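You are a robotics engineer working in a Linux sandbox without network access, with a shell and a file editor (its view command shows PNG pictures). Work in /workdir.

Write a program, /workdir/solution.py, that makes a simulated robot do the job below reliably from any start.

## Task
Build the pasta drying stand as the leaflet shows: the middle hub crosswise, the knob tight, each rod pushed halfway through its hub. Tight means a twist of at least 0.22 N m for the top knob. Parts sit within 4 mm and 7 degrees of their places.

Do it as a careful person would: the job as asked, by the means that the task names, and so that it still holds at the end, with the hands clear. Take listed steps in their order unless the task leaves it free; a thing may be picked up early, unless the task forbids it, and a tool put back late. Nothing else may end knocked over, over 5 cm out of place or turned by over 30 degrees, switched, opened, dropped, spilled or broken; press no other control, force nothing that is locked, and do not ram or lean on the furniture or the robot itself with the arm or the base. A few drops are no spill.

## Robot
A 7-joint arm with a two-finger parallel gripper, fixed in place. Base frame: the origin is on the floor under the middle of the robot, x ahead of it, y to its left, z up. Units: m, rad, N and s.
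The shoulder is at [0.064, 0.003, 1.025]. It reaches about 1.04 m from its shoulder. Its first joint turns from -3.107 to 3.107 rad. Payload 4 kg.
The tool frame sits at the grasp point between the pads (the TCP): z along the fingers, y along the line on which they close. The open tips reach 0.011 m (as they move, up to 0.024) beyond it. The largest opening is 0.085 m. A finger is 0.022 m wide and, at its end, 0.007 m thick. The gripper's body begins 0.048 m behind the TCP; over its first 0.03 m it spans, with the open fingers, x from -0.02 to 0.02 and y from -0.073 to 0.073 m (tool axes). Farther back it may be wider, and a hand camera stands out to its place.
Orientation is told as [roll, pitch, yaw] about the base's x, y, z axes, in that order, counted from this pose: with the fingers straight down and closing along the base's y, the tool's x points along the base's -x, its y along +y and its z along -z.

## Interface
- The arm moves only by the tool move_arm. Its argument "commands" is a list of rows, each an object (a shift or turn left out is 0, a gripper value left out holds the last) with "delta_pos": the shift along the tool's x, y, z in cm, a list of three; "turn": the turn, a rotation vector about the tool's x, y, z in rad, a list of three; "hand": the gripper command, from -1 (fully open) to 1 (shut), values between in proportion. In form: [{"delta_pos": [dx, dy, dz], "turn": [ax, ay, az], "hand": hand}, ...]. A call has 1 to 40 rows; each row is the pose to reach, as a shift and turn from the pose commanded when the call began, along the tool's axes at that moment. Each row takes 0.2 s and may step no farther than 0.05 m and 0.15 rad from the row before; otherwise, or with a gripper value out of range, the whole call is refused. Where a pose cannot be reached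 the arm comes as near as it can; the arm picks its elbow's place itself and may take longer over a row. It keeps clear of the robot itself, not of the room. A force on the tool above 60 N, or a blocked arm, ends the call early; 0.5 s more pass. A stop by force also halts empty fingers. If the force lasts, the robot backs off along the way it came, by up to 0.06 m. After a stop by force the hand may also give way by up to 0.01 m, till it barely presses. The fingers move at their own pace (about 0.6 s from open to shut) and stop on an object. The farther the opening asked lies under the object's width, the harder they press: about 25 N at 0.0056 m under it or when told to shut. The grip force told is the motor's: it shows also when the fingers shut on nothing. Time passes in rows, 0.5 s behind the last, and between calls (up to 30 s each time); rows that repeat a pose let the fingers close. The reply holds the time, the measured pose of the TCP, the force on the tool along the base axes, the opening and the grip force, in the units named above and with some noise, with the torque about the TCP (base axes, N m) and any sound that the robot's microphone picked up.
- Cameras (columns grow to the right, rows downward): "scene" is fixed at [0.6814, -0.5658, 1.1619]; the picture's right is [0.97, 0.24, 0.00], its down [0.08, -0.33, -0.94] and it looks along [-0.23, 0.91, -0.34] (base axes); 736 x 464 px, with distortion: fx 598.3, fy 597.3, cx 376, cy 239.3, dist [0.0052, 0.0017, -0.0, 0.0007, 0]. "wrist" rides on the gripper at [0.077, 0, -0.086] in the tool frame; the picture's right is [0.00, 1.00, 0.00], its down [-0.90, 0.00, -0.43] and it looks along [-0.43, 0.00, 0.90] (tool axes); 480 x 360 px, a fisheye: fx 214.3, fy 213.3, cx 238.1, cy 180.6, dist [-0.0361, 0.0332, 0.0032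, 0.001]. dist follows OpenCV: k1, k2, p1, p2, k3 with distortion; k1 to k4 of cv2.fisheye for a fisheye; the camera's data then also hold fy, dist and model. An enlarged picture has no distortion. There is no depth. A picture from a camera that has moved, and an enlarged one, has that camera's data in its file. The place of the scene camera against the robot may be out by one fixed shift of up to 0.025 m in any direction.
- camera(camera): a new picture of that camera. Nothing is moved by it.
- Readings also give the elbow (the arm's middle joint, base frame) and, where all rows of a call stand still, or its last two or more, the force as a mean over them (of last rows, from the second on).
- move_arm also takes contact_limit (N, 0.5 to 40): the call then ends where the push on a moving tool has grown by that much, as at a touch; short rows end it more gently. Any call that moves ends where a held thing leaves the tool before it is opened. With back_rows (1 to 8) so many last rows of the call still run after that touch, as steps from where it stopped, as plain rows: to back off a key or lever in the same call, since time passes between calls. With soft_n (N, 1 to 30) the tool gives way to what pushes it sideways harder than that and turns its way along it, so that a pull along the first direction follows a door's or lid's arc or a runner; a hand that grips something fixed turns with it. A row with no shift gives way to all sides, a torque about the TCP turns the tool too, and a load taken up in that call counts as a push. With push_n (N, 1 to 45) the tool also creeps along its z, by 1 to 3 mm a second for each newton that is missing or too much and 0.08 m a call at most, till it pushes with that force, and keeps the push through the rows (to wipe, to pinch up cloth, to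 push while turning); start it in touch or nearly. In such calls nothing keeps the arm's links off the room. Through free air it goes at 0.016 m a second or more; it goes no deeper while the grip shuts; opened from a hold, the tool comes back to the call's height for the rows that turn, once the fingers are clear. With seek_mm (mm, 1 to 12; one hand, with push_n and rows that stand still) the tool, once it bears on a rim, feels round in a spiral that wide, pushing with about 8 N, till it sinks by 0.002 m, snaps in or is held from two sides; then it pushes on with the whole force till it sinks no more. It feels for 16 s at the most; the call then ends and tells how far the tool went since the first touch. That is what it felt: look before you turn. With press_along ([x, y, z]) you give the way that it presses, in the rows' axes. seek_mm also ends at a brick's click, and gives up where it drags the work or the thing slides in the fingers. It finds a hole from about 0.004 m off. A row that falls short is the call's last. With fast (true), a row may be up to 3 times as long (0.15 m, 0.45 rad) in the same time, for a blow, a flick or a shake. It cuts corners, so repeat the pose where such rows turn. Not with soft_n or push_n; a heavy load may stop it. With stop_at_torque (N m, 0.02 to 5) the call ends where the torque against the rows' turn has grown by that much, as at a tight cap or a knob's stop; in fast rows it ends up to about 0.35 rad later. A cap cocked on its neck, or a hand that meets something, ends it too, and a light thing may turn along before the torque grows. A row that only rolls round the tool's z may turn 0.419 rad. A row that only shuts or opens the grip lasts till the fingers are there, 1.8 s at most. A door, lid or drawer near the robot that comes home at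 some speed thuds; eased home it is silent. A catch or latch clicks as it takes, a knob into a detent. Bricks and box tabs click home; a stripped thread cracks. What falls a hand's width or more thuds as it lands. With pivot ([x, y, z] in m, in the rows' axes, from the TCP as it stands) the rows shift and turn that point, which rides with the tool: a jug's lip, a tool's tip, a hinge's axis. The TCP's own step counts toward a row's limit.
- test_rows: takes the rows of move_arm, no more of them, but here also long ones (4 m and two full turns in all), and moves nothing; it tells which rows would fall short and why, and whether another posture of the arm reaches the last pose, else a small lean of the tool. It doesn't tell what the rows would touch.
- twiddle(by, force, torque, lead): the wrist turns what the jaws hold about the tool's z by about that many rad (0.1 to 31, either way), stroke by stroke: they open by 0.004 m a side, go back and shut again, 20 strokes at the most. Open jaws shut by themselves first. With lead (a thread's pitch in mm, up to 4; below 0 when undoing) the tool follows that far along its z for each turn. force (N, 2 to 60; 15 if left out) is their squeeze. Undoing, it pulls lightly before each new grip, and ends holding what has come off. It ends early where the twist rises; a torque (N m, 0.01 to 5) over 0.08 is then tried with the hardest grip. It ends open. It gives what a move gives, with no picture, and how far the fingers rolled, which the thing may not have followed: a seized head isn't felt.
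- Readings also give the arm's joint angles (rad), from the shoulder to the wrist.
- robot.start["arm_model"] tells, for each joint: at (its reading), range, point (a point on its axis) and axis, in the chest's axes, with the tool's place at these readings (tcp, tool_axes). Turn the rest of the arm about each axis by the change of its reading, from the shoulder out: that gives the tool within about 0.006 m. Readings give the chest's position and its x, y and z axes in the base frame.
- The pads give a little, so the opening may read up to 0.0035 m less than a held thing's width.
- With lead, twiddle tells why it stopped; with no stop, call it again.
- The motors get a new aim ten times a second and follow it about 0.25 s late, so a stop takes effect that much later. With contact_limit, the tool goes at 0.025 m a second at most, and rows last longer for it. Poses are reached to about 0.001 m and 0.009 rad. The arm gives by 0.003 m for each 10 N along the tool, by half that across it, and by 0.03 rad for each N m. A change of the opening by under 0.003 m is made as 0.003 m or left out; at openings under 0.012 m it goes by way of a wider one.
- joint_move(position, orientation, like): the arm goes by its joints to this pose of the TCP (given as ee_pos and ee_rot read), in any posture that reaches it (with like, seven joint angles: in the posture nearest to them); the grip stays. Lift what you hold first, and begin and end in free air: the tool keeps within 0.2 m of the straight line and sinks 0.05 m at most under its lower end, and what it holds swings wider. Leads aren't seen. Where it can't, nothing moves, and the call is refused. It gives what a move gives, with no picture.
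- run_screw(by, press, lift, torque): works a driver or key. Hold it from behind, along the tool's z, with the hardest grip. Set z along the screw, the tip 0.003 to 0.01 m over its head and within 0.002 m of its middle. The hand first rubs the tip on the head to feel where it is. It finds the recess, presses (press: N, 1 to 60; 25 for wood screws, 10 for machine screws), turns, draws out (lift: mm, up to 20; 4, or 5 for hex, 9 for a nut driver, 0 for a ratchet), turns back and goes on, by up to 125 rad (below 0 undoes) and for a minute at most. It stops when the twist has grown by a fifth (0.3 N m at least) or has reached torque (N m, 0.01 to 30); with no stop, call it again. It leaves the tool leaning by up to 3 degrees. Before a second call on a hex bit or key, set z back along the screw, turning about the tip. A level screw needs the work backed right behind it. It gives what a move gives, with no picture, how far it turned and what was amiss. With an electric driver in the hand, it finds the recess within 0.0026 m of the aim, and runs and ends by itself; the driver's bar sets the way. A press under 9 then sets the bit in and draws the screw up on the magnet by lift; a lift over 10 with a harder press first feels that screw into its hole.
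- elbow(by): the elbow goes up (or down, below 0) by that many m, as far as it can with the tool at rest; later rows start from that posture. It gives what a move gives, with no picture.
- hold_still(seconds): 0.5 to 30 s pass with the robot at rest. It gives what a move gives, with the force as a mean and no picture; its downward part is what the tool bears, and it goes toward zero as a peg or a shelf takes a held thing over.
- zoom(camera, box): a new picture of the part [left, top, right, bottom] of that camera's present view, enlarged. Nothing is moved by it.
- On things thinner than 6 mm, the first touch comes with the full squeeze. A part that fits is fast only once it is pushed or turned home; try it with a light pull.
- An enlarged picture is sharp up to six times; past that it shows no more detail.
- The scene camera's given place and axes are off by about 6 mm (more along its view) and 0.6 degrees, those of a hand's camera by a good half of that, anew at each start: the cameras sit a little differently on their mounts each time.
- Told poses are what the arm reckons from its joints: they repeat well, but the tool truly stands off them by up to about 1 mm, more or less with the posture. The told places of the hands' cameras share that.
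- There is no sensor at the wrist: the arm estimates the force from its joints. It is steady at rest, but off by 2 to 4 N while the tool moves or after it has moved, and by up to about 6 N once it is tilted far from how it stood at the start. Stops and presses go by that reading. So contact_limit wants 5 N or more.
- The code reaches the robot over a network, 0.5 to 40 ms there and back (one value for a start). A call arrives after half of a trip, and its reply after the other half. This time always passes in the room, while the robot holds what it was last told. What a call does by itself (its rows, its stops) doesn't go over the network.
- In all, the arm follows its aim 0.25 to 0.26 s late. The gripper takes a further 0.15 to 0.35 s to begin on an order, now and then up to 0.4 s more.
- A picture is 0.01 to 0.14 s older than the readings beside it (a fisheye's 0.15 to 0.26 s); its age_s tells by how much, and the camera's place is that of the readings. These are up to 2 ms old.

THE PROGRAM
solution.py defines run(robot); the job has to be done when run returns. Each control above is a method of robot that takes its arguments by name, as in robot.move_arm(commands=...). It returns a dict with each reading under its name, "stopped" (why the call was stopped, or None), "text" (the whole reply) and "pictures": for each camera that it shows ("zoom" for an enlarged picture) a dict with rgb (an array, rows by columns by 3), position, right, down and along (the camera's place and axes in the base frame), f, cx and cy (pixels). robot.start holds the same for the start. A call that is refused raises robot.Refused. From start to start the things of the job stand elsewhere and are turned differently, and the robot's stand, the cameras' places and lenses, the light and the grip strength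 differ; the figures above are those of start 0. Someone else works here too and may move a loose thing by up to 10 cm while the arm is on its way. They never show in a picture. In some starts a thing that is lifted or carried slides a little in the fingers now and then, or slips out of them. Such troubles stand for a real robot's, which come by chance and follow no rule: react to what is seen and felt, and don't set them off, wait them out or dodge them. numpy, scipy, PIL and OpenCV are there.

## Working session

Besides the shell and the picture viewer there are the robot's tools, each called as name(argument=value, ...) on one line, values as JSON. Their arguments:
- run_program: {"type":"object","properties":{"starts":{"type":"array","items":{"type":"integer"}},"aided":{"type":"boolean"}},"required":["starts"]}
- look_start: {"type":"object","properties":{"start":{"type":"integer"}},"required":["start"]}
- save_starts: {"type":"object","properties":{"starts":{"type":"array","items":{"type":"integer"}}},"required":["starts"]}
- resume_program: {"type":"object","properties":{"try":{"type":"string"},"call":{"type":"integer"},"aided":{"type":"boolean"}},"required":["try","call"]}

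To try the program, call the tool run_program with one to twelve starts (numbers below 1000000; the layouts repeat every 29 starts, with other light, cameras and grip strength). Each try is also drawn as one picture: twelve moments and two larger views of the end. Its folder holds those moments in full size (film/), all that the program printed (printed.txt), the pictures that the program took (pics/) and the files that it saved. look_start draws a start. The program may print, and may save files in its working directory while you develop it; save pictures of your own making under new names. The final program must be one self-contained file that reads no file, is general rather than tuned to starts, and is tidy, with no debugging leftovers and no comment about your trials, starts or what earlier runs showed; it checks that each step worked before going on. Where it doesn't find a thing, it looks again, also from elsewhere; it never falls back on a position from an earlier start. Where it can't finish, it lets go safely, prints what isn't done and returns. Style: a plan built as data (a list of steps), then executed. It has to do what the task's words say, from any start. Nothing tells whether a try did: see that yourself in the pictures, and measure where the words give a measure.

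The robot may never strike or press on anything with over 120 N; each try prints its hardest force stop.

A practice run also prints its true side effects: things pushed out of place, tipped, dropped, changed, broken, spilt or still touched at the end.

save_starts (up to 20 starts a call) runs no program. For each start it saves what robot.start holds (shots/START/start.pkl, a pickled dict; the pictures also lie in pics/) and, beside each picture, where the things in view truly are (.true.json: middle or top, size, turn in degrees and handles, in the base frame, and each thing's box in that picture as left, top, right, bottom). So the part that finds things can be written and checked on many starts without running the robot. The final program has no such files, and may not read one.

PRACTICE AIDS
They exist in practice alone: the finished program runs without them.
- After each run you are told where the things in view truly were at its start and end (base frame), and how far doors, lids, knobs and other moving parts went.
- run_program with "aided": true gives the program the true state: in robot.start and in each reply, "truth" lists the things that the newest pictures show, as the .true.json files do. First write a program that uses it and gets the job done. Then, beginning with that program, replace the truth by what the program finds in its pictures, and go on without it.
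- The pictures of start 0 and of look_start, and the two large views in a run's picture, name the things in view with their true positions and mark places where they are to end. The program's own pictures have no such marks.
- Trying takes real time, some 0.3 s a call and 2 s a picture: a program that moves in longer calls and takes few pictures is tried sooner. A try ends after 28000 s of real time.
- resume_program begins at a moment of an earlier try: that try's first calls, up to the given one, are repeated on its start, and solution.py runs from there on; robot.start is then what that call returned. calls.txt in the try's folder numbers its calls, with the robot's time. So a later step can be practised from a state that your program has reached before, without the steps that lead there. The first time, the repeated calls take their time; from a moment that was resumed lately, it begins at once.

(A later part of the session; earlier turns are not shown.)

run_program(starts=[204,206,207,210,211,212,213,216,230,223,227,231], aided=true)

```text
start 204: the program ran to its end; ended at 1115 s after 712 calls; force stops 0; side effects: none; picture: runs/035_start204/film.png
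truly, at the start (base frame, m): marble foot middle [0.402, 0.373, 0.89], turned -126.0 degrees; collar middle [0.302, 0.695, 0.758], turned -142.0 degrees; hub middle [0.081, 0.527, 0.766], turned -40.0 degrees; collar middle [0.241, 0.578, 0.77], turned 75.0 degrees; hub middle [0.145, 0.59, 0.766], turned -46.0 degrees; collar middle [0.167, 0.42, 0.77], turned -54.0 degrees; hub middle [0.202, 0.694, 0.766], turned 132.0 degrees; drying rod middle [0.483, 0.274, 0.771], turned -45.0 degrees; drying rod middle [0.509, 0.247, 0.771], turned -45.0 degrees; drying rod middle [0.535, 0.221, 0.771], turned -45.0 degrees; drying rod middle [0.561, 0.195, 0.771], turned -45.0 degrees; drying rod middle [0.588, 0.169, 0.771], turned -45.0 degrees; drying rod middle [0.614, 0.143, 0.771], turned -45.0 degrees; top knob middle [0.211, 0.343, 0.769], turned 32.0 degrees; pasta board middle [0.357, 0.4, 0.756], turned -45.0 degrees
truly, at the end (base frame, m): marble foot middle [0.402, 0.372, 0.89], turned -126.0 degrees; collar middle [0.403, 0.373, 0.968], turned 143.0 degrees; hub middle [0.403, 0.372, 0.872], turned -35.0 degrees; collar middle [0.403, 0.373, 0.904], turned 54.0 degrees; hub middle [0.402, 0.372, 0.936], turned -126.0 degrees; collar middle [0.403, 0.372, 0.84], turned -33.0 degrees; hub middle [0.403, 0.372, 1.0], turned 144.0 degrees; drying rod middle [0.386, 0.383, 0.871], turned -35.0 degrees; drying rod middle [0.419, 0.359, 0.871], turned -35.0 degrees; drying rod middle [0.413, 0.389, 0.935], turned 54.0 degrees; drying rod middle [0.391, 0.356, 0.935], turned 54.0 degrees; drying rod middle [0.386, 0.384, 0.999], turned -36.0 degrees; drying rod middle [0.419, 0.359, 0.999], turned -37.0 degrees; top knob middle [0.402, 0.372, 1.031], turned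 -8.0 degrees; pasta board middle [0.357, 0.399, 0.756], turned -45.0 degrees
The stand is built.

start 206: the program ran to its end; ended at 1161 s after 737 calls; force stops 0; side effects: none; picture: runs/035_start206/film.png
truly, at the start (base frame, m): marble foot middle [0.489, 0.304, 0.89], turned -139.0 degrees; collar middle [0.17, 0.378, 0.77], turned 26.0 degrees; hub middle [0.152, 0.456, 0.766], turned -40.0 degrees; collar middle [0.335, 0.471, 0.77], turned -135.0 degrees; hub middle [0.216, 0.52, 0.766], turned -46.0 degrees; collar middle [0.302, 0.655, 0.77], turned -52.0 degrees; hub middle [0.238, 0.576, 0.766], turned 133.0 degrees; drying rod middle [0.554, 0.203, 0.771], turned -45.0 degrees; drying rod middle [0.58, 0.177, 0.771], turned -45.0 degrees; drying rod middle [0.606, 0.151, 0.771], turned -45.0 degrees; drying rod middle [0.632, 0.124, 0.771], turned -45.0 degrees; drying rod middle [0.658, 0.098, 0.771], turned -45.0 degrees; drying rod middle [0.684, 0.072, 0.771], turned -45.0 degrees; top knob middle [0.396, 0.181, 0.769], turned -30.0 degrees; pasta board middle [0.428, 0.329, 0.756], turned -45.0 degrees; pasta stand leaflet middle [0.611, 0.512, 0.873], turned -45.0 degrees
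truly, at the end (base frame, m): marble foot middle [0.489, 0.304, 0.89], turned -139.0 degrees; collar middle [0.49, 0.304, 0.84], turned 41.0 degrees; hub middle [0.49, 0.305, 0.872], turned -49.0 degrees; collar middle [0.49, 0.304, 0.904], turned -138.0 degrees; hub middle [0.49, 0.304, 0.936], turned -139.0 degrees; collar middle [0.49, 0.304, 0.968], turned -49.0 degrees; hub middle [0.489, 0.304, 1.0], turned 131.0 degrees; drying rod middle [0.477, 0.321, 0.871], turned -49.0 degrees; drying rod middle [0.503, 0.29, 0.871], turned -49.0 degrees; drying rod middle [0.504, 0.317, 0.935], turned 42.0 degrees; drying rod middle [0.474, 0.291, 0.935], turned 42.0 degrees; drying rod middle [0.475, 0.319, 0.999], turned -48.0 degrees; drying rod middle [0.503, 0.289, 0.999], turned -49.0 degrees; top knob middle [0.489, 0.304, 1.031], turned -70.0 degrees; pasta board middle [0.428, 0.329, 0.756], turned -45.0 degrees
The stand is built.

start 207: the program ran to its end; ended at 1078 s after 676 calls; force stops 0; side effects: none; picture: runs/035_start207/film.png
truly, at the start (base frame, m): marble foot middle [0.484, 0.487, 0.89], turned 38.0 degrees; collar middle [0.393, 0.365, 0.77], turned 7.0 degrees; hub middle [0.161, 0.534, 0.766], turned 102.0 degrees; collar middle [0.543, 0.362, 0.77], turned -47.0 degrees; hub middle [0.251, 0.626, 0.766], turned -46.0 degrees; collar middle [0.171, 0.639, 0.77], turned -42.0 degrees; hub middle [0.354, 0.667, 0.766], turned 119.0 degrees; drying rod middle [0.589, 0.309, 0.771], turned -45.0 degrees; drying rod middle [0.615, 0.283, 0.771], turned -45.0 degrees; drying rod middle [0.641, 0.257, 0.771], turned -45.0 degrees; drying rod middle [0.668, 0.231, 0.771], turned -45.0 degrees; drying rod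 middle [0.694, 0.204, 0.771], turned -45.0 degrees; drying rod middle [0.72, 0.178, 0.771], turned -45.0 degrees; top knob middle [0.304, 0.453, 0.769], turned -51.0 degrees; pasta board middle [0.463, 0.435, 0.756], turned -45.0 degrees
truly, at the end (base frame, m): marble foot middle [0.485, 0.487, 0.89], turned 38.0 degrees; collar middle [0.485, 0.487, 0.84], turned -51.0 degrees; hub middle [0.484, 0.487, 0.936], turned 38.0 degrees; collar middle [0.485, 0.488, 0.904], turned -52.0 degrees; hub middle [0.485, 0.487, 0.872], turned -51.0 degrees; collar middle [0.485, 0.487, 0.968], turned -53.0 degrees; hub middle [0.485, 0.487, 1.0], turned 127.0 degrees; drying rod middle [0.473, 0.502, 0.871], turned -51.0 degrees; drying rod middle [0.497, 0.471, 0.871], turned -52.0 degrees; drying rod middle [0.501, 0.499, 0.935], turned 38.0 degrees; drying rod middle [0.469, 0.474, 0.935], turned 37.0 degrees; drying rod middle [0.474, 0.503, 0.999], turned -52.0 degrees; drying rod middle [0.496, 0.47, 0.999], turned -53.0 degrees; top knob middle [0.485, 0.487, 1.031], turned -73.0 degrees
The stand is built.

start 210: the program ran to its end; ended at 1114 s after 722 calls; force stops 0; side effects: none; picture: runs/035_start210/film.png
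truly, at the start (base frame, m): marble foot middle [0.476, 0.416, 0.89], turned -156.0 degrees; collar middle [0.305, 0.395, 0.77], turned 22.0 degrees; hub middle [0.152, 0.527, 0.766], turned -40.0 degrees; collar middle [0.116, 0.618, 0.77], turned 168.0 degrees; hub middle [0.216, 0.59, 0.766], turned -46.0 degrees; collar middle [0.223, 0.684, 0.77], turned -118.0 degrees; hub middle [0.32, 0.722, 0.766], turned -21.0 degrees; drying rod middle [0.554, 0.274, 0.771], turned -45.0 degrees; drying rod middle [0.58, 0.247, 0.771], turned -45.0 degrees; drying rod middle [0.606, 0.221, 0.771], turned -45.0 degrees; drying rod middle [0.632, 0.195, 0.771], turned -45.0 degrees; drying rod middle [0.658, 0.169, 0.771], turned -45.0 degrees; drying rod middle [0.684, 0.143, 0.771], turned -45.0 degrees; top knob middle [0.426, 0.205, 0.769], turned 37.0 degrees; pasta board middle [0.428, 0.4, 0.756], turned -45.0 degrees
truly, at the end (base frame, m): marble foot middle [0.476, 0.416, 0.89], turned -156.0 degrees; collar middle [0.476, 0.417, 0.84], turned 26.0 degrees; hub middle [0.476, 0.416, 0.936], turned -156.0 degrees; collar middle [0.476, 0.416, 0.968], turned 114.0 degrees; hub middle [0.476, 0.416, 0.872], turned -70.0 degrees; collar middle [0.476, 0.416, 0.904], turned -156.0 degrees; hub middle [0.476, 0.416, 1.0], turned -66.0 degrees; drying rod middle [0.469, 0.435, 0.871], turned -69.0 degrees; drying rod middle [0.484, 0.398, 0.871], turned -70.0 degrees; drying rod middle [0.495, 0.425, 0.935], turned 24.0 degrees; drying rod middle [0.459, 0.408, 0.935], turned 24.0 degrees; drying rod middle [0.468, 0.434, 0.999], turned -66.0 degrees; drying rod middle [0.484, 0.397, 0.999], turned -66.0 degrees; top knob middle [0.476, 0.416, 1.031], turned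 -2.0 degrees; pasta board middle [0.428, 0.399, 0.756], turned -45.0 degrees
The stand is built.

start 211: the program ran to its end; ended at 1245 s after 782 calls; force stops 0; side effects: none; picture: runs/035_start211/film.png
truly, at the start (base frame, m): marble foot middle [0.43, 0.257, 0.89], turned -29.0 degrees; collar middle [0.285, 0.534, 0.77], turned -32.0 degrees; hub middle [0.091, 0.408, 0.766], turned 54.0 degrees; collar middle [0.317, 0.339, 0.77], turned 139.0 degrees; hub middle [0.18, 0.484, 0.766], turned -46.0 degrees; collar middle [0.361, 0.593, 0.753], turned 28.0 degrees; hub middle [0.204, 0.566, 0.766], turned -88.0 degrees; drying rod middle [0.518, 0.168, 0.771], turned -45.0 degrees; drying rod middle [0.544, 0.141, 0.771], turned -45.0 degrees; drying rod middle [0.571, 0.115, 0.771], turned -45.0 degrees; drying rod middle [0.597, 0.089, 0.771], turned -45.0 degrees; drying rod middle [0.623, 0.063, 0.771], turned -45.0 degrees; drying rod middle [0.649, 0.037, 0.771], turned -45.0 degrees; top knob middle [0.277, 0.199, 0.769], turned -78.0 degrees
truly, at the end (base frame, m): marble foot middle [0.43, 0.257, 0.89], turned -29.0 degrees; collar middle [0.43, 0.257, 0.904], turned -26.0 degrees; hub middle [0.43, 0.258, 1.0], turned -29.0 degrees; collar middle [0.43, 0.257, 0.84], turned 150.0 degrees; hub middle [0.43, 0.257, 0.872], turned -26.0 degrees; collar middle [0.43, 0.258, 0.968], turned 151.0 degrees; hub middle [0.43, 0.258, 0.936], turned -119.0 degrees; drying rod middle [0.412, 0.266, 0.871], turned -26.0 degrees; drying rod middle [0.448, 0.249, 0.871], turned -26.0 degrees; drying rod middle [0.44, 0.275, 0.935], turned -119.0 degrees; drying rod middle [0.42, 0.24, 0.935], turned -119.0 degrees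; drying rod middle [0.447, 0.247, 0.999], turned -29.0 degrees; drying rod middle [0.413, 0.267, 0.999], turned -29.0 degrees; top knob middle [0.43, 0.257, 1.031], turned -114.0 degrees; pasta board middle [0.392, 0.293, 0.756], turned -45.0 degrees
The stand is built.

start 212: the program ran to its end; ended at 1088 s after 679 calls; force stops 0; side effects: none; picture: runs/035_start212/film.png
truly, at the start (base frame, m): marble foot middle [0.426, 0.361, 0.89], turned -145.0 degrees; collar middle [0.235, 0.604, 0.77], turned -31.0 degrees; hub middle [0.102, 0.503, 0.766], turned -40.0 degrees; collar middle [0.328, 0.595, 0.77], turned -114.0 degrees; hub middle [0.221, 0.513, 0.766], turned 62.0 degrees; collar middle [0.299, 0.666, 0.77], turned 45.0 degrees; hub middle [0.19, 0.706, 0.766], turned -54.0 degrees; drying rod middle [0.504, 0.251, 0.771], turned -45.0 degrees; drying rod middle [0.53, 0.224, 0.771], turned -45.0 degrees; drying rod middle [0.557, 0.198, 0.771], turned -45.0 degrees; drying rod middle [0.583, 0.172, 0.771], turned -45.0 degrees; drying rod middle [0.609, 0.146, 0.771], turned -45.0 degrees; drying rod middle [0.635, 0.12, 0.771], turned -45.0 degrees; top knob middle [0.15, 0.428, 0.769], turned 97.0 degrees
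truly, at the end (base frame, m): marble foot middle [0.426, 0.361, 0.89], turned -145.0 degrees; collar middle [0.427, 0.361, 0.904], turned -55.0 degrees; hub middle [0.426, 0.36, 0.936], turned -145.0 degrees; collar middle [0.426, 0.361, 0.84], turned -145.0 degrees; hub middle [0.425, 0.361, 0.872], turned 124.0 degrees; collar middle [0.426, 0.36, 0.968], turned 35.0 degrees; hub middle [0.426, 0.361, 1.0], turned -55.0 degrees; drying rod middle [0.414, 0.376, 0.871], turned -56.0 degrees; drying rod middle [0.436, 0.344, 0.871], turned -56.0 degrees; drying rod middle [0.442, 0.372, 0.935], turned 35.0 degrees; drying rod middle [0.41, 0.349, 0.935], turned 35.0 degrees; drying rod middle [0.415, 0.377, 0.999], turned -55.0 degrees; drying rod middle [0.437, 0.344, 0.999], turned -55.0 degrees; top knob middle [0.426, 0.361, 1.031], turned 62.0 degrees; pasta board middle [0.378, 0.376, 0.756], turned -45.0 degrees
The stand is built.

start 213: the program ran to its end; ended at 1103 s after 712 calls; force stops 0; side effects: none; picture: runs/035_start213/film.png
truly, at the start (base frame, m): marble foot middle [0.327, 0.515, 0.89], turned 46.0 degrees; collar middle [0.289, 0.392, 0.77], turned 155.0 degrees; hub middle [0.081, 0.527, 0.766], turned -40.0 degrees; collar middle [0.26, 0.616, 0.77], turned -159.0 degrees; hub middle [0.145, 0.59, 0.766], turned -46.0 degrees; collar middle [0.537, 0.388, 0.77], turned -100.0 degrees; hub middle [0.16, 0.701, 0.766], turned 22.0 degrees; drying rod middle [0.483, 0.274, 0.771], turned -45.0 degrees; drying rod middle [0.509, 0.247, 0.771], turned -45.0 degrees; drying rod middle [0.535, 0.221, 0.771], turned -45.0 degrees; drying rod middle [0.561, 0.195, 0.771], turned -45.0 degrees; drying rod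 middle [0.588, 0.169, 0.771], turned -45.0 degrees; drying rod middle [0.614, 0.143, 0.771], turned -45.0 degrees; top knob middle [0.184, 0.39, 0.769], turned 160.0 degrees; pasta board middle [0.357, 0.4, 0.756], turned -45.0 degrees; pasta stand leaflet middle [0.54, 0.582, 0.873], turned -45.0 degrees
truly, at the end (base frame, m): marble foot middle [0.327, 0.515, 0.89], turned 46.0 degrees; collar middle [0.327, 0.514, 0.84], turned 136.0 degrees; hub middle [0.326, 0.515, 0.936], turned -135.0 degrees; collar middle [0.327, 0.515, 0.968], turned -135.0 degrees; hub middle [0.327, 0.514, 0.872], turned -44.0 degrees; collar middle [0.326, 0.515, 0.904], turned -44.0 degrees; hub middle [0.327, 0.515, 1.0], turned 136.0 degrees; drying rod middle [0.312, 0.529, 0.871], turned -44.0 degrees; drying rod middle [0.341, 0.5, 0.871], turned -45.0 degrees; drying rod middle [0.341, 0.529, 0.935], turned 45.0 degrees; drying rod middle [0.312, 0.5, 0.935], turned 46.0 degrees; drying rod middle [0.312, 0.529, 0.999], turned -44.0 degrees; drying rod middle [0.341, 0.501, 0.999], turned -45.0 degrees; top knob middle [0.327, 0.515, 1.031], turned 113.0 degrees; pasta board middle [0.357, 0.4, 0.756], turned -45.0 degrees
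The stand is built.

start 216: the program ran to its end; ended at 683 s after 367 calls; force stops 0; side effects: none; picture: runs/035_start216/film.png
truly, at the start (base frame, m): marble foot middle [0.417, 0.555, 0.89], turned -36.0 degrees; collar middle [0.231, 0.57, 0.77], turned 125.0 degrees; hub middle [0.108, 0.637, 0.766], turned -40.0 degrees; collar middle [0.268, 0.523, 0.77], turned -43.0 degrees; hub middle [0.207, 0.712, 0.766], turned 113.0 degrees; collar middle [0.242, 0.64, 0.77], turned -47.0 degrees; hub middle [0.239, 0.796, 0.766], turned 163.0 degrees; drying rod middle [0.509, 0.383, 0.771], turned -45.0 degrees; drying rod middle [0.535, 0.357, 0.771], turned -45.0 degrees; drying rod middle [0.561, 0.331, 0.771], turned -45.0 degrees; drying rod middle [0.587, 0.304, 0.771], turned -45.0 degrees; drying rod middle [0.613, 0.278, 0.771], turned -45.0 degrees; drying rod middle [0.639, 0.252, 0.771], turned -45.0 degrees; top knob middle [0.256, 0.464, 0.769], turned 112.0 degrees; pasta board middle [0.383, 0.509, 0.756], turned -45.0 degrees
truly, at the end (base frame, m): marble foot middle [0.42, 0.554, 0.89], turned -50.0 degrees; collar middle [0.421, 0.553, 0.84], turned 40.0 degrees; hub middle [0.42, 0.554, 0.936], turned -140.0 degrees; collar middle [0.42, 0.553, 0.904], turned -50.0 degrees; hub middle [0.42, 0.553, 0.872], turned 130.0 degrees; collar middle [0.421, 0.553, 0.968], turned -49.0 degrees; hub middle [0.42, 0.554, 1.0], turned 130.0 degrees; drying rod middle [0.509, 0.383, 0.771], turned -45.0 degrees; drying rod middle [0.535, 0.357, 0.771], turned -45.0 degrees; drying rod middle [0.561, 0.331, 0.771], turned -45.0 degrees; drying rod middle [0.587, 0.304, 0.771], turned -45.0 degrees; drying rod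 middle [0.613, 0.278, 0.771], turned -45.0 degrees; drying rod middle [0.639, 0.252, 0.771], turned -45.0 degrees; top knob middle [0.42, 0.554, 1.031], turned 52.0 degrees
screw the knob on, tight: the hand did not get where it should
screw the knob on, tight: the hand did not get where it should
screw the knob on, tight: the hand did not get where it should
screw the knob on, tight: the hand did not get where it should
screw the knob on, tight: the hand did not get where it should
screw the knob on, tight: the hand did not get where it should
screw the knob on, tight: the hand did not get where it should
screw the knob on, tight: the hand did not get where it should
screw the knob on, tight: the hand did not get where it should
screw the knob on, tight: the hand did not get where it should
Not done: screw the knob on, tight; push the first rod of the lowest hub halfway through; push the second rod of the lowest hub halfway through; push the first rod of the middle hub halfway through; push the second rod of the middle hub halfway through; push the first rod of the top hub halfway through; push the second rod of the top hub halfway through; see that every rod is still halfway through

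start 230: the program ran to its end; ended at 1230 s after 792 calls; force stops 0; side effects: none; picture: runs/035_start230/film.png
truly, at the start (base frame, m): marble foot middle [0.29, 0.339, 0.89], turned -50.0 degrees; collar middle [0.078, 0.684, 0.77], turned 35.0 degrees; hub middle [0.064, 0.532, 0.766], turned -40.0 degrees; collar middle [0.093, 0.581, 0.77], turned -108.0 degrees; hub middle [0.285, 0.596, 0.766], turned 85.0 degrees; collar middle [-0.014, 0.584, 0.77], turned -173.0 degrees; hub middle [0.237, 0.691, 0.766], turned 167.0 degrees; drying rod middle [0.467, 0.281, 0.771], turned -45.0 degrees; drying rod middle [0.494, 0.255, 0.771], turned -45.0 degrees; drying rod middle [0.52, 0.229, 0.771], turned -45.0 degrees; drying rod middle [0.546, 0.203, 0.771], turned -45.0 degrees; drying rod middle [0.573, 0.177, 0.771], turned -45.0 degrees; drying rod middle [0.599, 0.151, 0.771], turned -45.0 degrees; top knob middle [0.146, 0.389, 0.769], turned 163.0 degrees
truly, at the end (base frame, m): marble foot middle [0.29, 0.339, 0.89], turned -50.0 degrees; collar middle [0.29, 0.339, 0.904], turned 40.0 degrees; hub middle [0.29, 0.339, 0.936], turned -140.0 degrees; collar middle [0.29, 0.339, 0.84], turned -140.0 degrees; hub middle [0.289, 0.339, 0.872], turned 130.0 degrees; collar middle [0.29, 0.339, 0.968], turned 129.0 degrees; hub middle [0.29, 0.34, 1.0], turned 129.0 degrees; drying rod middle [0.277, 0.355, 0.871], turned -50.0 degrees; drying rod middle [0.302, 0.324, 0.871], turned -49.0 degrees; drying rod middle [0.305, 0.353, 0.935], turned 40.0 degrees; drying rod middle [0.275, 0.327, 0.935], turned 40.0 degrees; drying rod middle [0.277, 0.355, 0.999], turned -50.0 degrees; drying rod middle [0.302, 0.324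, 0.999], turned -51.0 degrees; top knob middle [0.29, 0.339, 1.031], turned 136.0 degrees; pasta board middle [0.341, 0.407, 0.756], turned -45.0 degrees
push the second rod of the lowest hub halfway through: the rod has slid too far in the fingers
push the second rod of the middle hub halfway through: the rod has slid too far in the fingers
The stand is built.

start 223: the program ran to its end; ended at 1109 s after 707 calls; force stops 0; side effects: none; picture: runs/035_start223/film.png
truly, at the start (base frame, m): marble foot middle [0.373, 0.431, 0.89], turned 101.0 degrees; collar middle [0.263, 0.277, 0.77], turned -29.0 degrees; hub middle [0.046, 0.562, 0.766], turned -40.0 degrees; collar middle [0.064, 0.67, 0.77], turned 132.0 degrees; hub middle [0.11, 0.626, 0.766], turned -46.0 degrees; collar middle [0.186, 0.752, 0.77], turned 169.0 degrees; hub middle [0.233, 0.694, 0.766], turned 40.0 degrees; drying rod middle [0.448, 0.309, 0.771], turned -45.0 degrees; drying rod middle [0.474, 0.283, 0.771], turned -45.0 degrees; drying rod middle [0.5, 0.257, 0.771], turned -45.0 degrees; drying rod middle [0.526, 0.231, 0.771], turned -45.0 degrees; drying rod middle [0.552, 0.204, 0.771], turned -45.0 degrees; drying rod middle [0.578, 0.178, 0.771], turned -45.0 degrees; top knob middle [0.165, 0.419, 0.769], turned -125.0 degrees; pasta board middle [0.322, 0.435, 0.756], turned -45.0 degrees
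truly, at the end (base frame, m): marble foot middle [0.373, 0.431, 0.89], turned 101.0 degrees; collar middle [0.373, 0.431, 0.84], turned 11.0 degrees; hub middle [0.372, 0.431, 0.936], turned -169.0 degrees; collar middle [0.372, 0.431, 0.968], turned 100.0 degrees; hub middle [0.373, 0.431, 1.0], turned -80.0 degrees; collar middle [0.373, 0.431, 0.904], turned 101.0 degrees; hub middle [0.373, 0.43, 0.872], turned 101.0 degrees; drying rod middle [0.369, 0.45, 0.871], turned -80.0 degrees; drying rod middle [0.375, 0.41, 0.871], turned -80.0 degrees; drying rod middle [0.392, 0.435, 0.935], turned 11.0 degrees; drying rod middle [0.353, 0.427, 0.935], turned 11.0 degrees; drying rod middle [0.368, 0.45, 0.999], turned -80.0 degrees; drying rod middle [0.374, 0.41, 0.999], turned -81.0 degrees; top knob middle [0.373, 0.431, 1.031], turned -175.0 degrees; pasta board middle [0.322, 0.435, 0.756], turned -45.0 degrees
The stand is built.

start 227: the program ran to its end; ended at 1183 s after 792 calls; force stops 0; side effects: none; picture: runs/035_start227/film.png
truly, at the start (base frame, m): marble foot middle [0.499, 0.371, 0.89], turned 112.0 degrees; collar middle [0.321, 0.704, 0.77], turned -109.0 degrees; hub middle [0.168, 0.469, 0.766], turned 97.0 degrees; collar middle [0.235, 0.396, 0.77], turned -91.0 degrees; hub middle [0.251, 0.555, 0.766], turned -46.0 degrees; collar middle [0.278, 0.359, 0.77], turned -154.0 degrees; hub middle [0.365, 0.648, 0.766], turned 88.0 degrees; drying rod middle [0.589, 0.238, 0.771], turned -45.0 degrees; drying rod middle [0.615, 0.212, 0.771], turned -45.0 degrees; drying rod middle [0.641, 0.186, 0.771], turned -45.0 degrees; drying rod middle [0.668, 0.16, 0.771], turned -45.0 degrees; drying rod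 middle [0.694, 0.134, 0.771], turned -45.0 degrees; drying rod middle [0.72, 0.107, 0.771], turned -45.0 degrees; top knob middle [0.339, 0.301, 0.769], turned 32.0 degrees; pasta board middle [0.463, 0.364, 0.756], turned -45.0 degrees
truly, at the end (base frame, m): marble foot middle [0.499, 0.37, 0.89], turned 112.0 degrees; collar middle [0.499, 0.371, 0.968], turned -158.0 degrees; hub middle [0.499, 0.371, 1.0], turned 111.0 degrees; collar middle [0.499, 0.37, 0.904], turned -68.0 degrees; hub middle [0.499, 0.37, 0.872], turned -68.0 degrees; collar middle [0.499, 0.37, 0.84], turned -160.0 degrees; hub middle [0.499, 0.371, 0.936], turned 21.0 degrees; drying rod middle [0.49, 0.388, 0.871], turned -67.0 degrees; drying rod middle [0.506, 0.352, 0.871], turned -69.0 degrees; drying rod middle [0.518, 0.377, 0.935], turned 21.0 degrees; drying rod middle [0.481, 0.363, 0.935], turned 21.0 degrees; drying rod middle [0.491, 0.389, 0.999], turned -68.0 degrees; drying rod middle [0.505, 0.352, 0.999], turned -70.0 degrees; top knob middle [0.499, 0.37, 1.031], turned -14.0 degrees; pasta board middle [0.463, 0.364, 0.756], turned -45.0 degrees
put the middle hub on the post, crosswise: the part slipped out of the fingers
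The stand is built.

start 231: the program ran to its end; ended at 1132 s after 737 calls; force stops 0; side effects: none; picture: runs/035_start231/film.png
truly, at the start (base frame, m): marble foot middle [0.38, 0.38, 0.89], turned 54.0 degrees; collar middle [0.19, 0.481, 0.77], turned 39.0 degrees; hub middle [0.045, 0.507, 0.766], turned 49.0 degrees; collar middle [0.078, 0.624, 0.77], turned 133.0 degrees; hub middle [0.163, 0.618, 0.766], turned -53.0 degrees; collar middle [0.251, 0.554, 0.77], turned 38.0 degrees; hub middle [0.187, 0.699, 0.766], turned 43.0 degrees; drying rod middle [0.483, 0.274, 0.771], turned -45.0 degrees; drying rod middle [0.509, 0.247, 0.771], turned -45.0 degrees; drying rod middle [0.535, 0.221, 0.771], turned -45.0 degrees; drying rod middle [0.561, 0.195, 0.771], turned -45.0 degrees; drying rod middle [0.588, 0.169, 0.771], turned -45.0 degrees; drying rod middle [0.614, 0.143, 0.771], turned -45.0 degrees; top knob middle [0.271, 0.268, 0.769], turned -156.0 degrees; pasta board middle [0.357, 0.4, 0.756], turned -45.0 degrees
truly, at the end (base frame, m): marble foot middle [0.381, 0.38, 0.89], turned 54.0 degrees; collar middle [0.38, 0.381, 0.84], turned 56.0 degrees; hub middle [0.38, 0.381, 0.936], turned 53.0 degrees; collar middle [0.38, 0.381, 0.968], turned 144.0 degrees; hub middle [0.38, 0.381, 0.872], turned -34.0 degrees; collar middle [0.38, 0.381, 0.904], turned 55.0 degrees; hub middle [0.38, 0.381, 1.0], turned -37.0 degrees; drying rod middle [0.364, 0.392, 0.871], turned -35.0 degrees; drying rod middle [0.396, 0.37, 0.871], turned -34.0 degrees; drying rod middle [0.394, 0.396, 0.935], turned 52.0 degrees; drying rod middle [0.368, 0.365, 0.935], turned 53.0 degrees; drying rod middle [0.396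, 0.368, 0.999], turned -37.0 degrees; drying rod middle [0.365, 0.393, 0.999], turned -36.0 degrees; top knob middle [0.381, 0.38, 1.031], turned 166.0 degrees; pasta board middle [0.357, 0.4, 0.756], turned -45.0 degrees
put the top hub on the post: the part slipped out of the fingers
push the second rod of the lowest hub halfway through: the rod has slid too far in the fingers
The stand is built.
```

```bash
cd /workdir; n=$(grep -n "screw the knob" runs/035_start216/log.txt | head -1 | cut -d: -f1); tail -n +$n runs/035_start216/log.txt | sed 's/  */ /g' | cut -c1-230 | head -60
```

```text
 318.3 #244 carry_out ===== screw the knob on, tight (real 499)
 318.3 #244 fetch 
 318.3 #244 search 
 319.8 #245 go [251 456 833] [60 0 9]
 322.4 #247 look_again 
 323.4 #249 fit v66 knob 0.94 [255.8 463.9 769.3] moved [ 0. -0.1 0.4] [ 0. 0. -0.3] err [-0.2 -0.1 0.3] tilt 0
 323.4 #249 go [251 456 834] [60 0 9]
 324.8 #250 close_on knob [255 463 779] [60 0 9] w 0.038 cost 0.44
 330.1 #253 go [ 383 503 1063] [57 0 9]
 333.1 #255 measure_hold 
 334.1 #257 hold v67 knob 0.88 [ 383.6 504.2 1051.4] moved [-0.7 -0.4 -0.6] [ 0.5 -0.3 0. ] err [-0.4 -0.8 -0.6] tilt 0
 334.1 #257 measure_stand 
 334.1 #258 fit v68 foot 0.80 [416.5 554.9 752. ] moved [-0.1 0.1 0. ] [ 0. 0. -1.1] err [-0.5 -0.1 -0. ] tilt 0
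 334.1 #258 go [ 416 554 1060] [56 0 8]
 344.2 #266 release 
 346.2 #268 turn_knob 
 417.0 #275 !! twiddle None [0.4167, 0.5561, 1.0427] 0.0545 15.184 [1.018, 1.03, 0.143, 0.18, -0.115, 1.916, -2.602]
 417.0 #275 turn_knob 
 487.9 #279 !! twiddle None [0.4155, 0.5548, 1.0428] 0.0548 15.184 [1.03, 0.965, 0.171, 0.321, -0.138, 1.824, -2.588]
 487.9 #279 turn_knob 
 566.2 #286 !! twiddle the twist at the wrist rose to the torque asked for None [0.4164, 0.5513, 1.044] 0.0545 8.133 [0.974, 0.979, -0.096, 0.293, 0.068, 1.847, 2.218]
 571.3 #287 go [ 255 302 1150] [57 0 25]
 575.4 #290 is_seated 
 575.4 #290 go [ 336 432 1085] [57 0 25]
 579.0 #294 fit v69 knob 0.11 [ 416.6 554.3 1030. ] moved [ 0.2 -0.5 -1. ] [0. 0. 0.] err [-9.4 2.3 -1. ] tilt 0
 579.0 #294 go [ 499 433 1085] [124 0 25]
 583.5 #298 fit v70 knob 0.06 [ 416.2 555. 1031.3] moved [-0.2 0.2 0.3] [-0. -0. -0.1] err [-9.8 3. 0.3] tilt 0
 583.5 #298 go [ 272 583 1085] [-11 0 25]
 591.3 #303 fit v71 knob 0.13 [ 416.7 555.3 1031.2] moved [0.2 0.4 0.3] [-0. 0. -0.1] err [-9.3 3.3 0.2] tilt 0
 591.3 #303 turn_knob 
 592.6 #304 go [ 416 554 1080] [57 0 1]
 624.7 #316 !! twiddle the twist at the wrist rose to the torque asked for None [0.4202, 0.5532, 1.0457] 0.0555 0.192 [0.963, 1.049, -0.393, 0.155, 0.361, 1.929, -0.358]
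 626.6 #317 go [ 256 302 1150] [57 0 25]
 633.9 #323 is_seated 
 633.9 #323 go [ 336 432 1085] [57 0 25]
 637.6 #327 fit v72 knob 0.12 [ 416.5 554.9 1031.2] moved [0. 0.1 0.2] [-0. -0. 0.] err [-3.5 0.9 0.2] tilt 0
 637.6 #327 go [ 499 433 1085] [124 0 25]
 642.1 #331 fit v73 knob 0.46 [ 418.4 554.6 1028.3] moved [ 1.9 -0.3 -2.7] [0. 0. 0.5] err [-1.6 0.6 -2.7] tilt 0
 642.1 #331 go [ 272 582 1085] [-11 0 25]
 649.9 #336 fit v74 knob 0.38 [ 417.5 554.6 1033.8] moved [ 1. -0.3 2.8] [-0. -0. 0.3] err [-2.5 0.6 2.8] tilt 0
 649.9 #336 turn_knob 
 651.1 #337 go [ 416 554 1080] [57 0 1]
 657.8 #341 TROUBLE the hand did not get where it should
 657.8 #341 turn_knob 
 658.5 #342 go [ 416 554 1080] [57 0 1]
 663.7 #345 TROUBLE the hand did not get where it should
 663.7 #345 turn_knob 
 664.4 #346 go [ 416 554 1080] [57 0 1]
 665.1 #347 TROUBLE the hand did not get where it should
 665.1 #347 turn_knob 
 665.8 #348 go [ 416 554 1080] [57 0 1]
 666.5 #349 TROUBLE the hand did not get where it should
 666.5 #349 turn_knob 
 667.2 #350 go [ 416 554 1080] [57 0 1]
 667.9 #351 TROUBLE the hand did not get where it should
 667.9 #351 turn_knob 
 668.6 #352 go [ 416 554 1080] [57 0 1]
 669.3 #353 TROUBLE the hand did not get where it should
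 669.3 #353 turn_knob 
 670.0 #354 go [ 416 554 1080] [57 0 1]
```

```bash
cd /workdir && awk '$1>=335' runs/035_start216/q.txt | cut -c1-260 | head -40
```

```text
337 move_arm 1 [0.2715, 0.5819, 1.084] [1.606, 0.815, 0.565, 0.648, 0.037, 1.682, -1.388] [0.5, -0.6, 0.7] 0.0524 []
338 elbow 0 [0.2718, 0.5827, 1.0852] [1.552, 0.805, 0.386, 0.634, 0.168, 1.693, -1.44] [-0.2, 0.0, 1.6] 0.0524 ['out of reach, approached as far as the arm can: row 1']
339 joint_move 0 [0.2722, 0.5825, 1.0851] [1.442, 0.801, 0.019, 0.621, 0.435, 1.726, -1.541] [-0.2, 0.1, 0.5] 0.0524 []
340 move_arm 8 [0.3437, 0.568, 1.0915] [1.119, 0.716, -0.188, 0.705, 0.297, 1.574, -0.819] [0.6, -0.5, 1.7] 0.0524 []
341 move_arm 8 [0.3974, 0.5578, 1.0983] [1.026, 1.011, -0.257, 0.045, 0.267, 2.011, -0.183] [0.1, 0.4, 0.5] 0.0524 ['out of reach, approached as far as the arm can: row 6 (row 6: joint 4, 6 at its end (1 is at the shoulder); short by 0.009 m and 0.07 rad)']
342 move_arm 1 [0.3971, 0.5578, 1.0981] [1.028, 1.011, -0.257, 0.047, 0.269, 2.011, -0.185] [0.2, 0.5, 0.4] 0.0524 []
343 move_arm 5 [0.2869, 0.4601, 1.1001] [0.932, 0.454, -0.339, 1.126, 0.178, 1.511, -0.391] [0.0, 0.3, 0.6] 0.0524 []
344 move_arm 4 [0.3516, 0.5082, 1.0896] [0.932, 0.688, -0.321, 0.759, 0.213, 1.67, -0.23] [-0.3, 0.7, 0.4] 0.0524 []
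345 move_arm 3 [0.4036, 0.5459, 1.0819] [0.991, 1.005, -0.279, 0.115, 0.26, 1.995, -0.038] [-0.4, 0.1, 1.1] 0.0524 ['out of reach, approached as far as the arm can: row 3 (row 3: joint 4, 6 at its end (1 is at the shoulder); short by 0.015 m and 0.017 rad)']
346 move_arm 1 [0.4035, 0.5459, 1.0823] [0.99, 1.005, -0.279, 0.115, 0.26, 1.995, -0.038] [-0.4, 0.2, 1.1] 0.0524 []
347 move_arm 2 [0.4036, 0.5459, 1.0823] [0.99, 1.005, -0.279, 0.115, 0.26, 1.995, -0.038] [-0.4, 0.2, 1.1] 0.0524 ['out of reach, approached as far as the arm can: row 1 (row 1: joint 4, 6 at its end (1 is at the shoulder); short by 0.009 m and 0.017 rad)']
348 move_arm 1 [0.4036, 0.5459, 1.0822] [0.99, 1.005, -0.279, 0.115, 0.26, 1.995, -0.038] [-0.5, 0.1, 1.1] 0.0524 []
349 move_arm 2 [0.4036, 0.5459, 1.0822] [0.99, 1.005, -0.279, 0.115, 0.26, 1.995, -0.038] [-0.4, 0.1, 1.1] 0.0524 ['out of reach, approached as far as the arm can: row 1 (row 1: joint 4, 6 at its end (1 is at the shoulder); short by 0.009 m and 0.017 rad)']
350 move_arm 1 [0.4036, 0.5459, 1.0822] [0.99, 1.005, -0.279, 0.115, 0.26, 1.995, -0.038] [-0.5, 0.1, 1.1] 0.0524 []
351 move_arm 2 [0.4036, 0.5459, 1.0822] [0.99, 1.005, -0.279, 0.115, 0.26, 1.995, -0.038] [-0.5, 0.1, 1.0] 0.0524 ['out of reach, approached as far as the arm can: row 1 (row 1: joint 4, 6 at its end (1 is at the shoulder); short by 0.009 m and 0.017 rad)']
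352 move_arm 1 [0.4036, 0.5459, 1.0822] [0.99, 1.005, -0.279, 0.115, 0.26, 1.995, -0.038] [-0.5, 0.1, 1.1] 0.0524 []
353 move_arm 2 [0.4036, 0.5459, 1.0822] [0.99, 1.005, -0.279, 0.115, 0.26, 1.995, -0.038] [-0.5, 0.0, 1.1] 0.0524 ['out of reach, approached as far as the arm can: row 1 (row 1: joint 4, 6 at its end (1 is at the shoulder); short by 0.009 m and 0.017 rad)']
354 move_arm 1 [0.4036, 0.5459, 1.0822] [0.99, 1.005, -0.279, 0.115, 0.26, 1.995, -0.038] [-0.5, 0.1, 1.0] 0.0524 []
355 move_arm 2 [0.4036, 0.5459, 1.0822] [0.99, 1.005, -0.279, 0.115, 0.26, 1.995, -0.038] [-0.5, 0.1, 1.1] 0.0524 ['out of reach, approached as far as the arm can: row 1 (row 1: joint 4, 6 at its end (1 is at the shoulder); short by 0.009 m and 0.017 rad)']
356 move_arm 1 [0.4036, 0.5459, 1.0822] [0.99, 1.005, -0.279, 0.115, 0.26, 1.995, -0.038] [-0.5, 0.1, 1.1] 0.0524 []
357 move_arm 2 [0.4036, 0.5459, 1.0822] [0.99, 1.005, -0.279, 0.115, 0.26, 1.995, -0.038] [-0.5, 0.2, 1.1] 0.0524 ['out of reach, approached as far as the arm can: row 1 (row 1: joint 4, 6 at its end (1 is at the shoulder); short by 0.009 m and 0.017 rad)']
358 move_arm 1 [0.4036, 0.5459, 1.0822] [0.99, 1.005, -0.279, 0.115, 0.26, 1.995, -0.038] [-0.5, 0.1, 1.1] 0.0524 []
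359 move_arm 2 [0.4036, 0.5459, 1.0822] [0.99, 1.005, -0.279, 0.115, 0.26, 1.995, -0.038] [-0.5, 0.2, 1.2] 0.0524 ['out of reach, approached as far as the arm can: row 1 (row 1: joint 4, 6 at its end (1 is at the shoulder); short by 0.009 m and 0.017 rad)']
360 move_arm 1 [0.4036, 0.5459, 1.0822] [0.99, 1.005, -0.279, 0.115, 0.26, 1.995, -0.038] [-0.5, 0.2, 1.1] 0.0524 []
361 move_arm 2 [0.4036, 0.5459, 1.0822] [0.99, 1.005, -0.279, 0.115, 0.26, 1.995, -0.038] [-0.5, 0.1, 1.1] 0.0524 ['out of reach, approached as far as the arm can: row 1 (row 1: joint 4, 6 at its end (1 is at the shoulder); short by 0.009 m and 0.017 rad)']
362 move_arm 5 [0.329, 0.4244, 1.1158] [0.709, 0.314, -0.436, 1.316, 0.169, 1.309, -0.147] [-0.2, -0.3, 0.8] 0.0524 []
363 elbow 0 [0.329, 0.4249, 1.1156] [0.71, 0.316, -0.435, 1.312, 0.169, 1.312, -0.147] [-0.1, 0.0, 0.8] 0.0524 ['out of reach, approached as far as the arm can: row 1']
364 joint_move 0 [0.3292, 0.4245, 1.1159] [0.986, 0.284, -0.031, 1.323, 0.019, 1.302, -0.028] [-0.2, -0.6, 0.0] 0.0524 []
365 move_arm 5 [0.254, 0.3026, 1.1501] [0.935, -0.204, -0.047, 1.794, -0.014, 1.115, 0.016] [-0.5, 0.3, -0.8] 0.0524 []
366 joint_move 0 [0.2542, 0.3031, 1.15] [0.937, -0.201, -0.049, 1.791, -0.014, 1.117, 0.016] [-0.5, 0.4, -0.7] 0.0524 []
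367 move_arm 1 [0.2547, 0.3025, 1.15] [0.935, -0.204, -0.038, 1.796, -0.024, 1.112, 0.026] [-0.4, 0.6, -1.0] 0.0853 []
```

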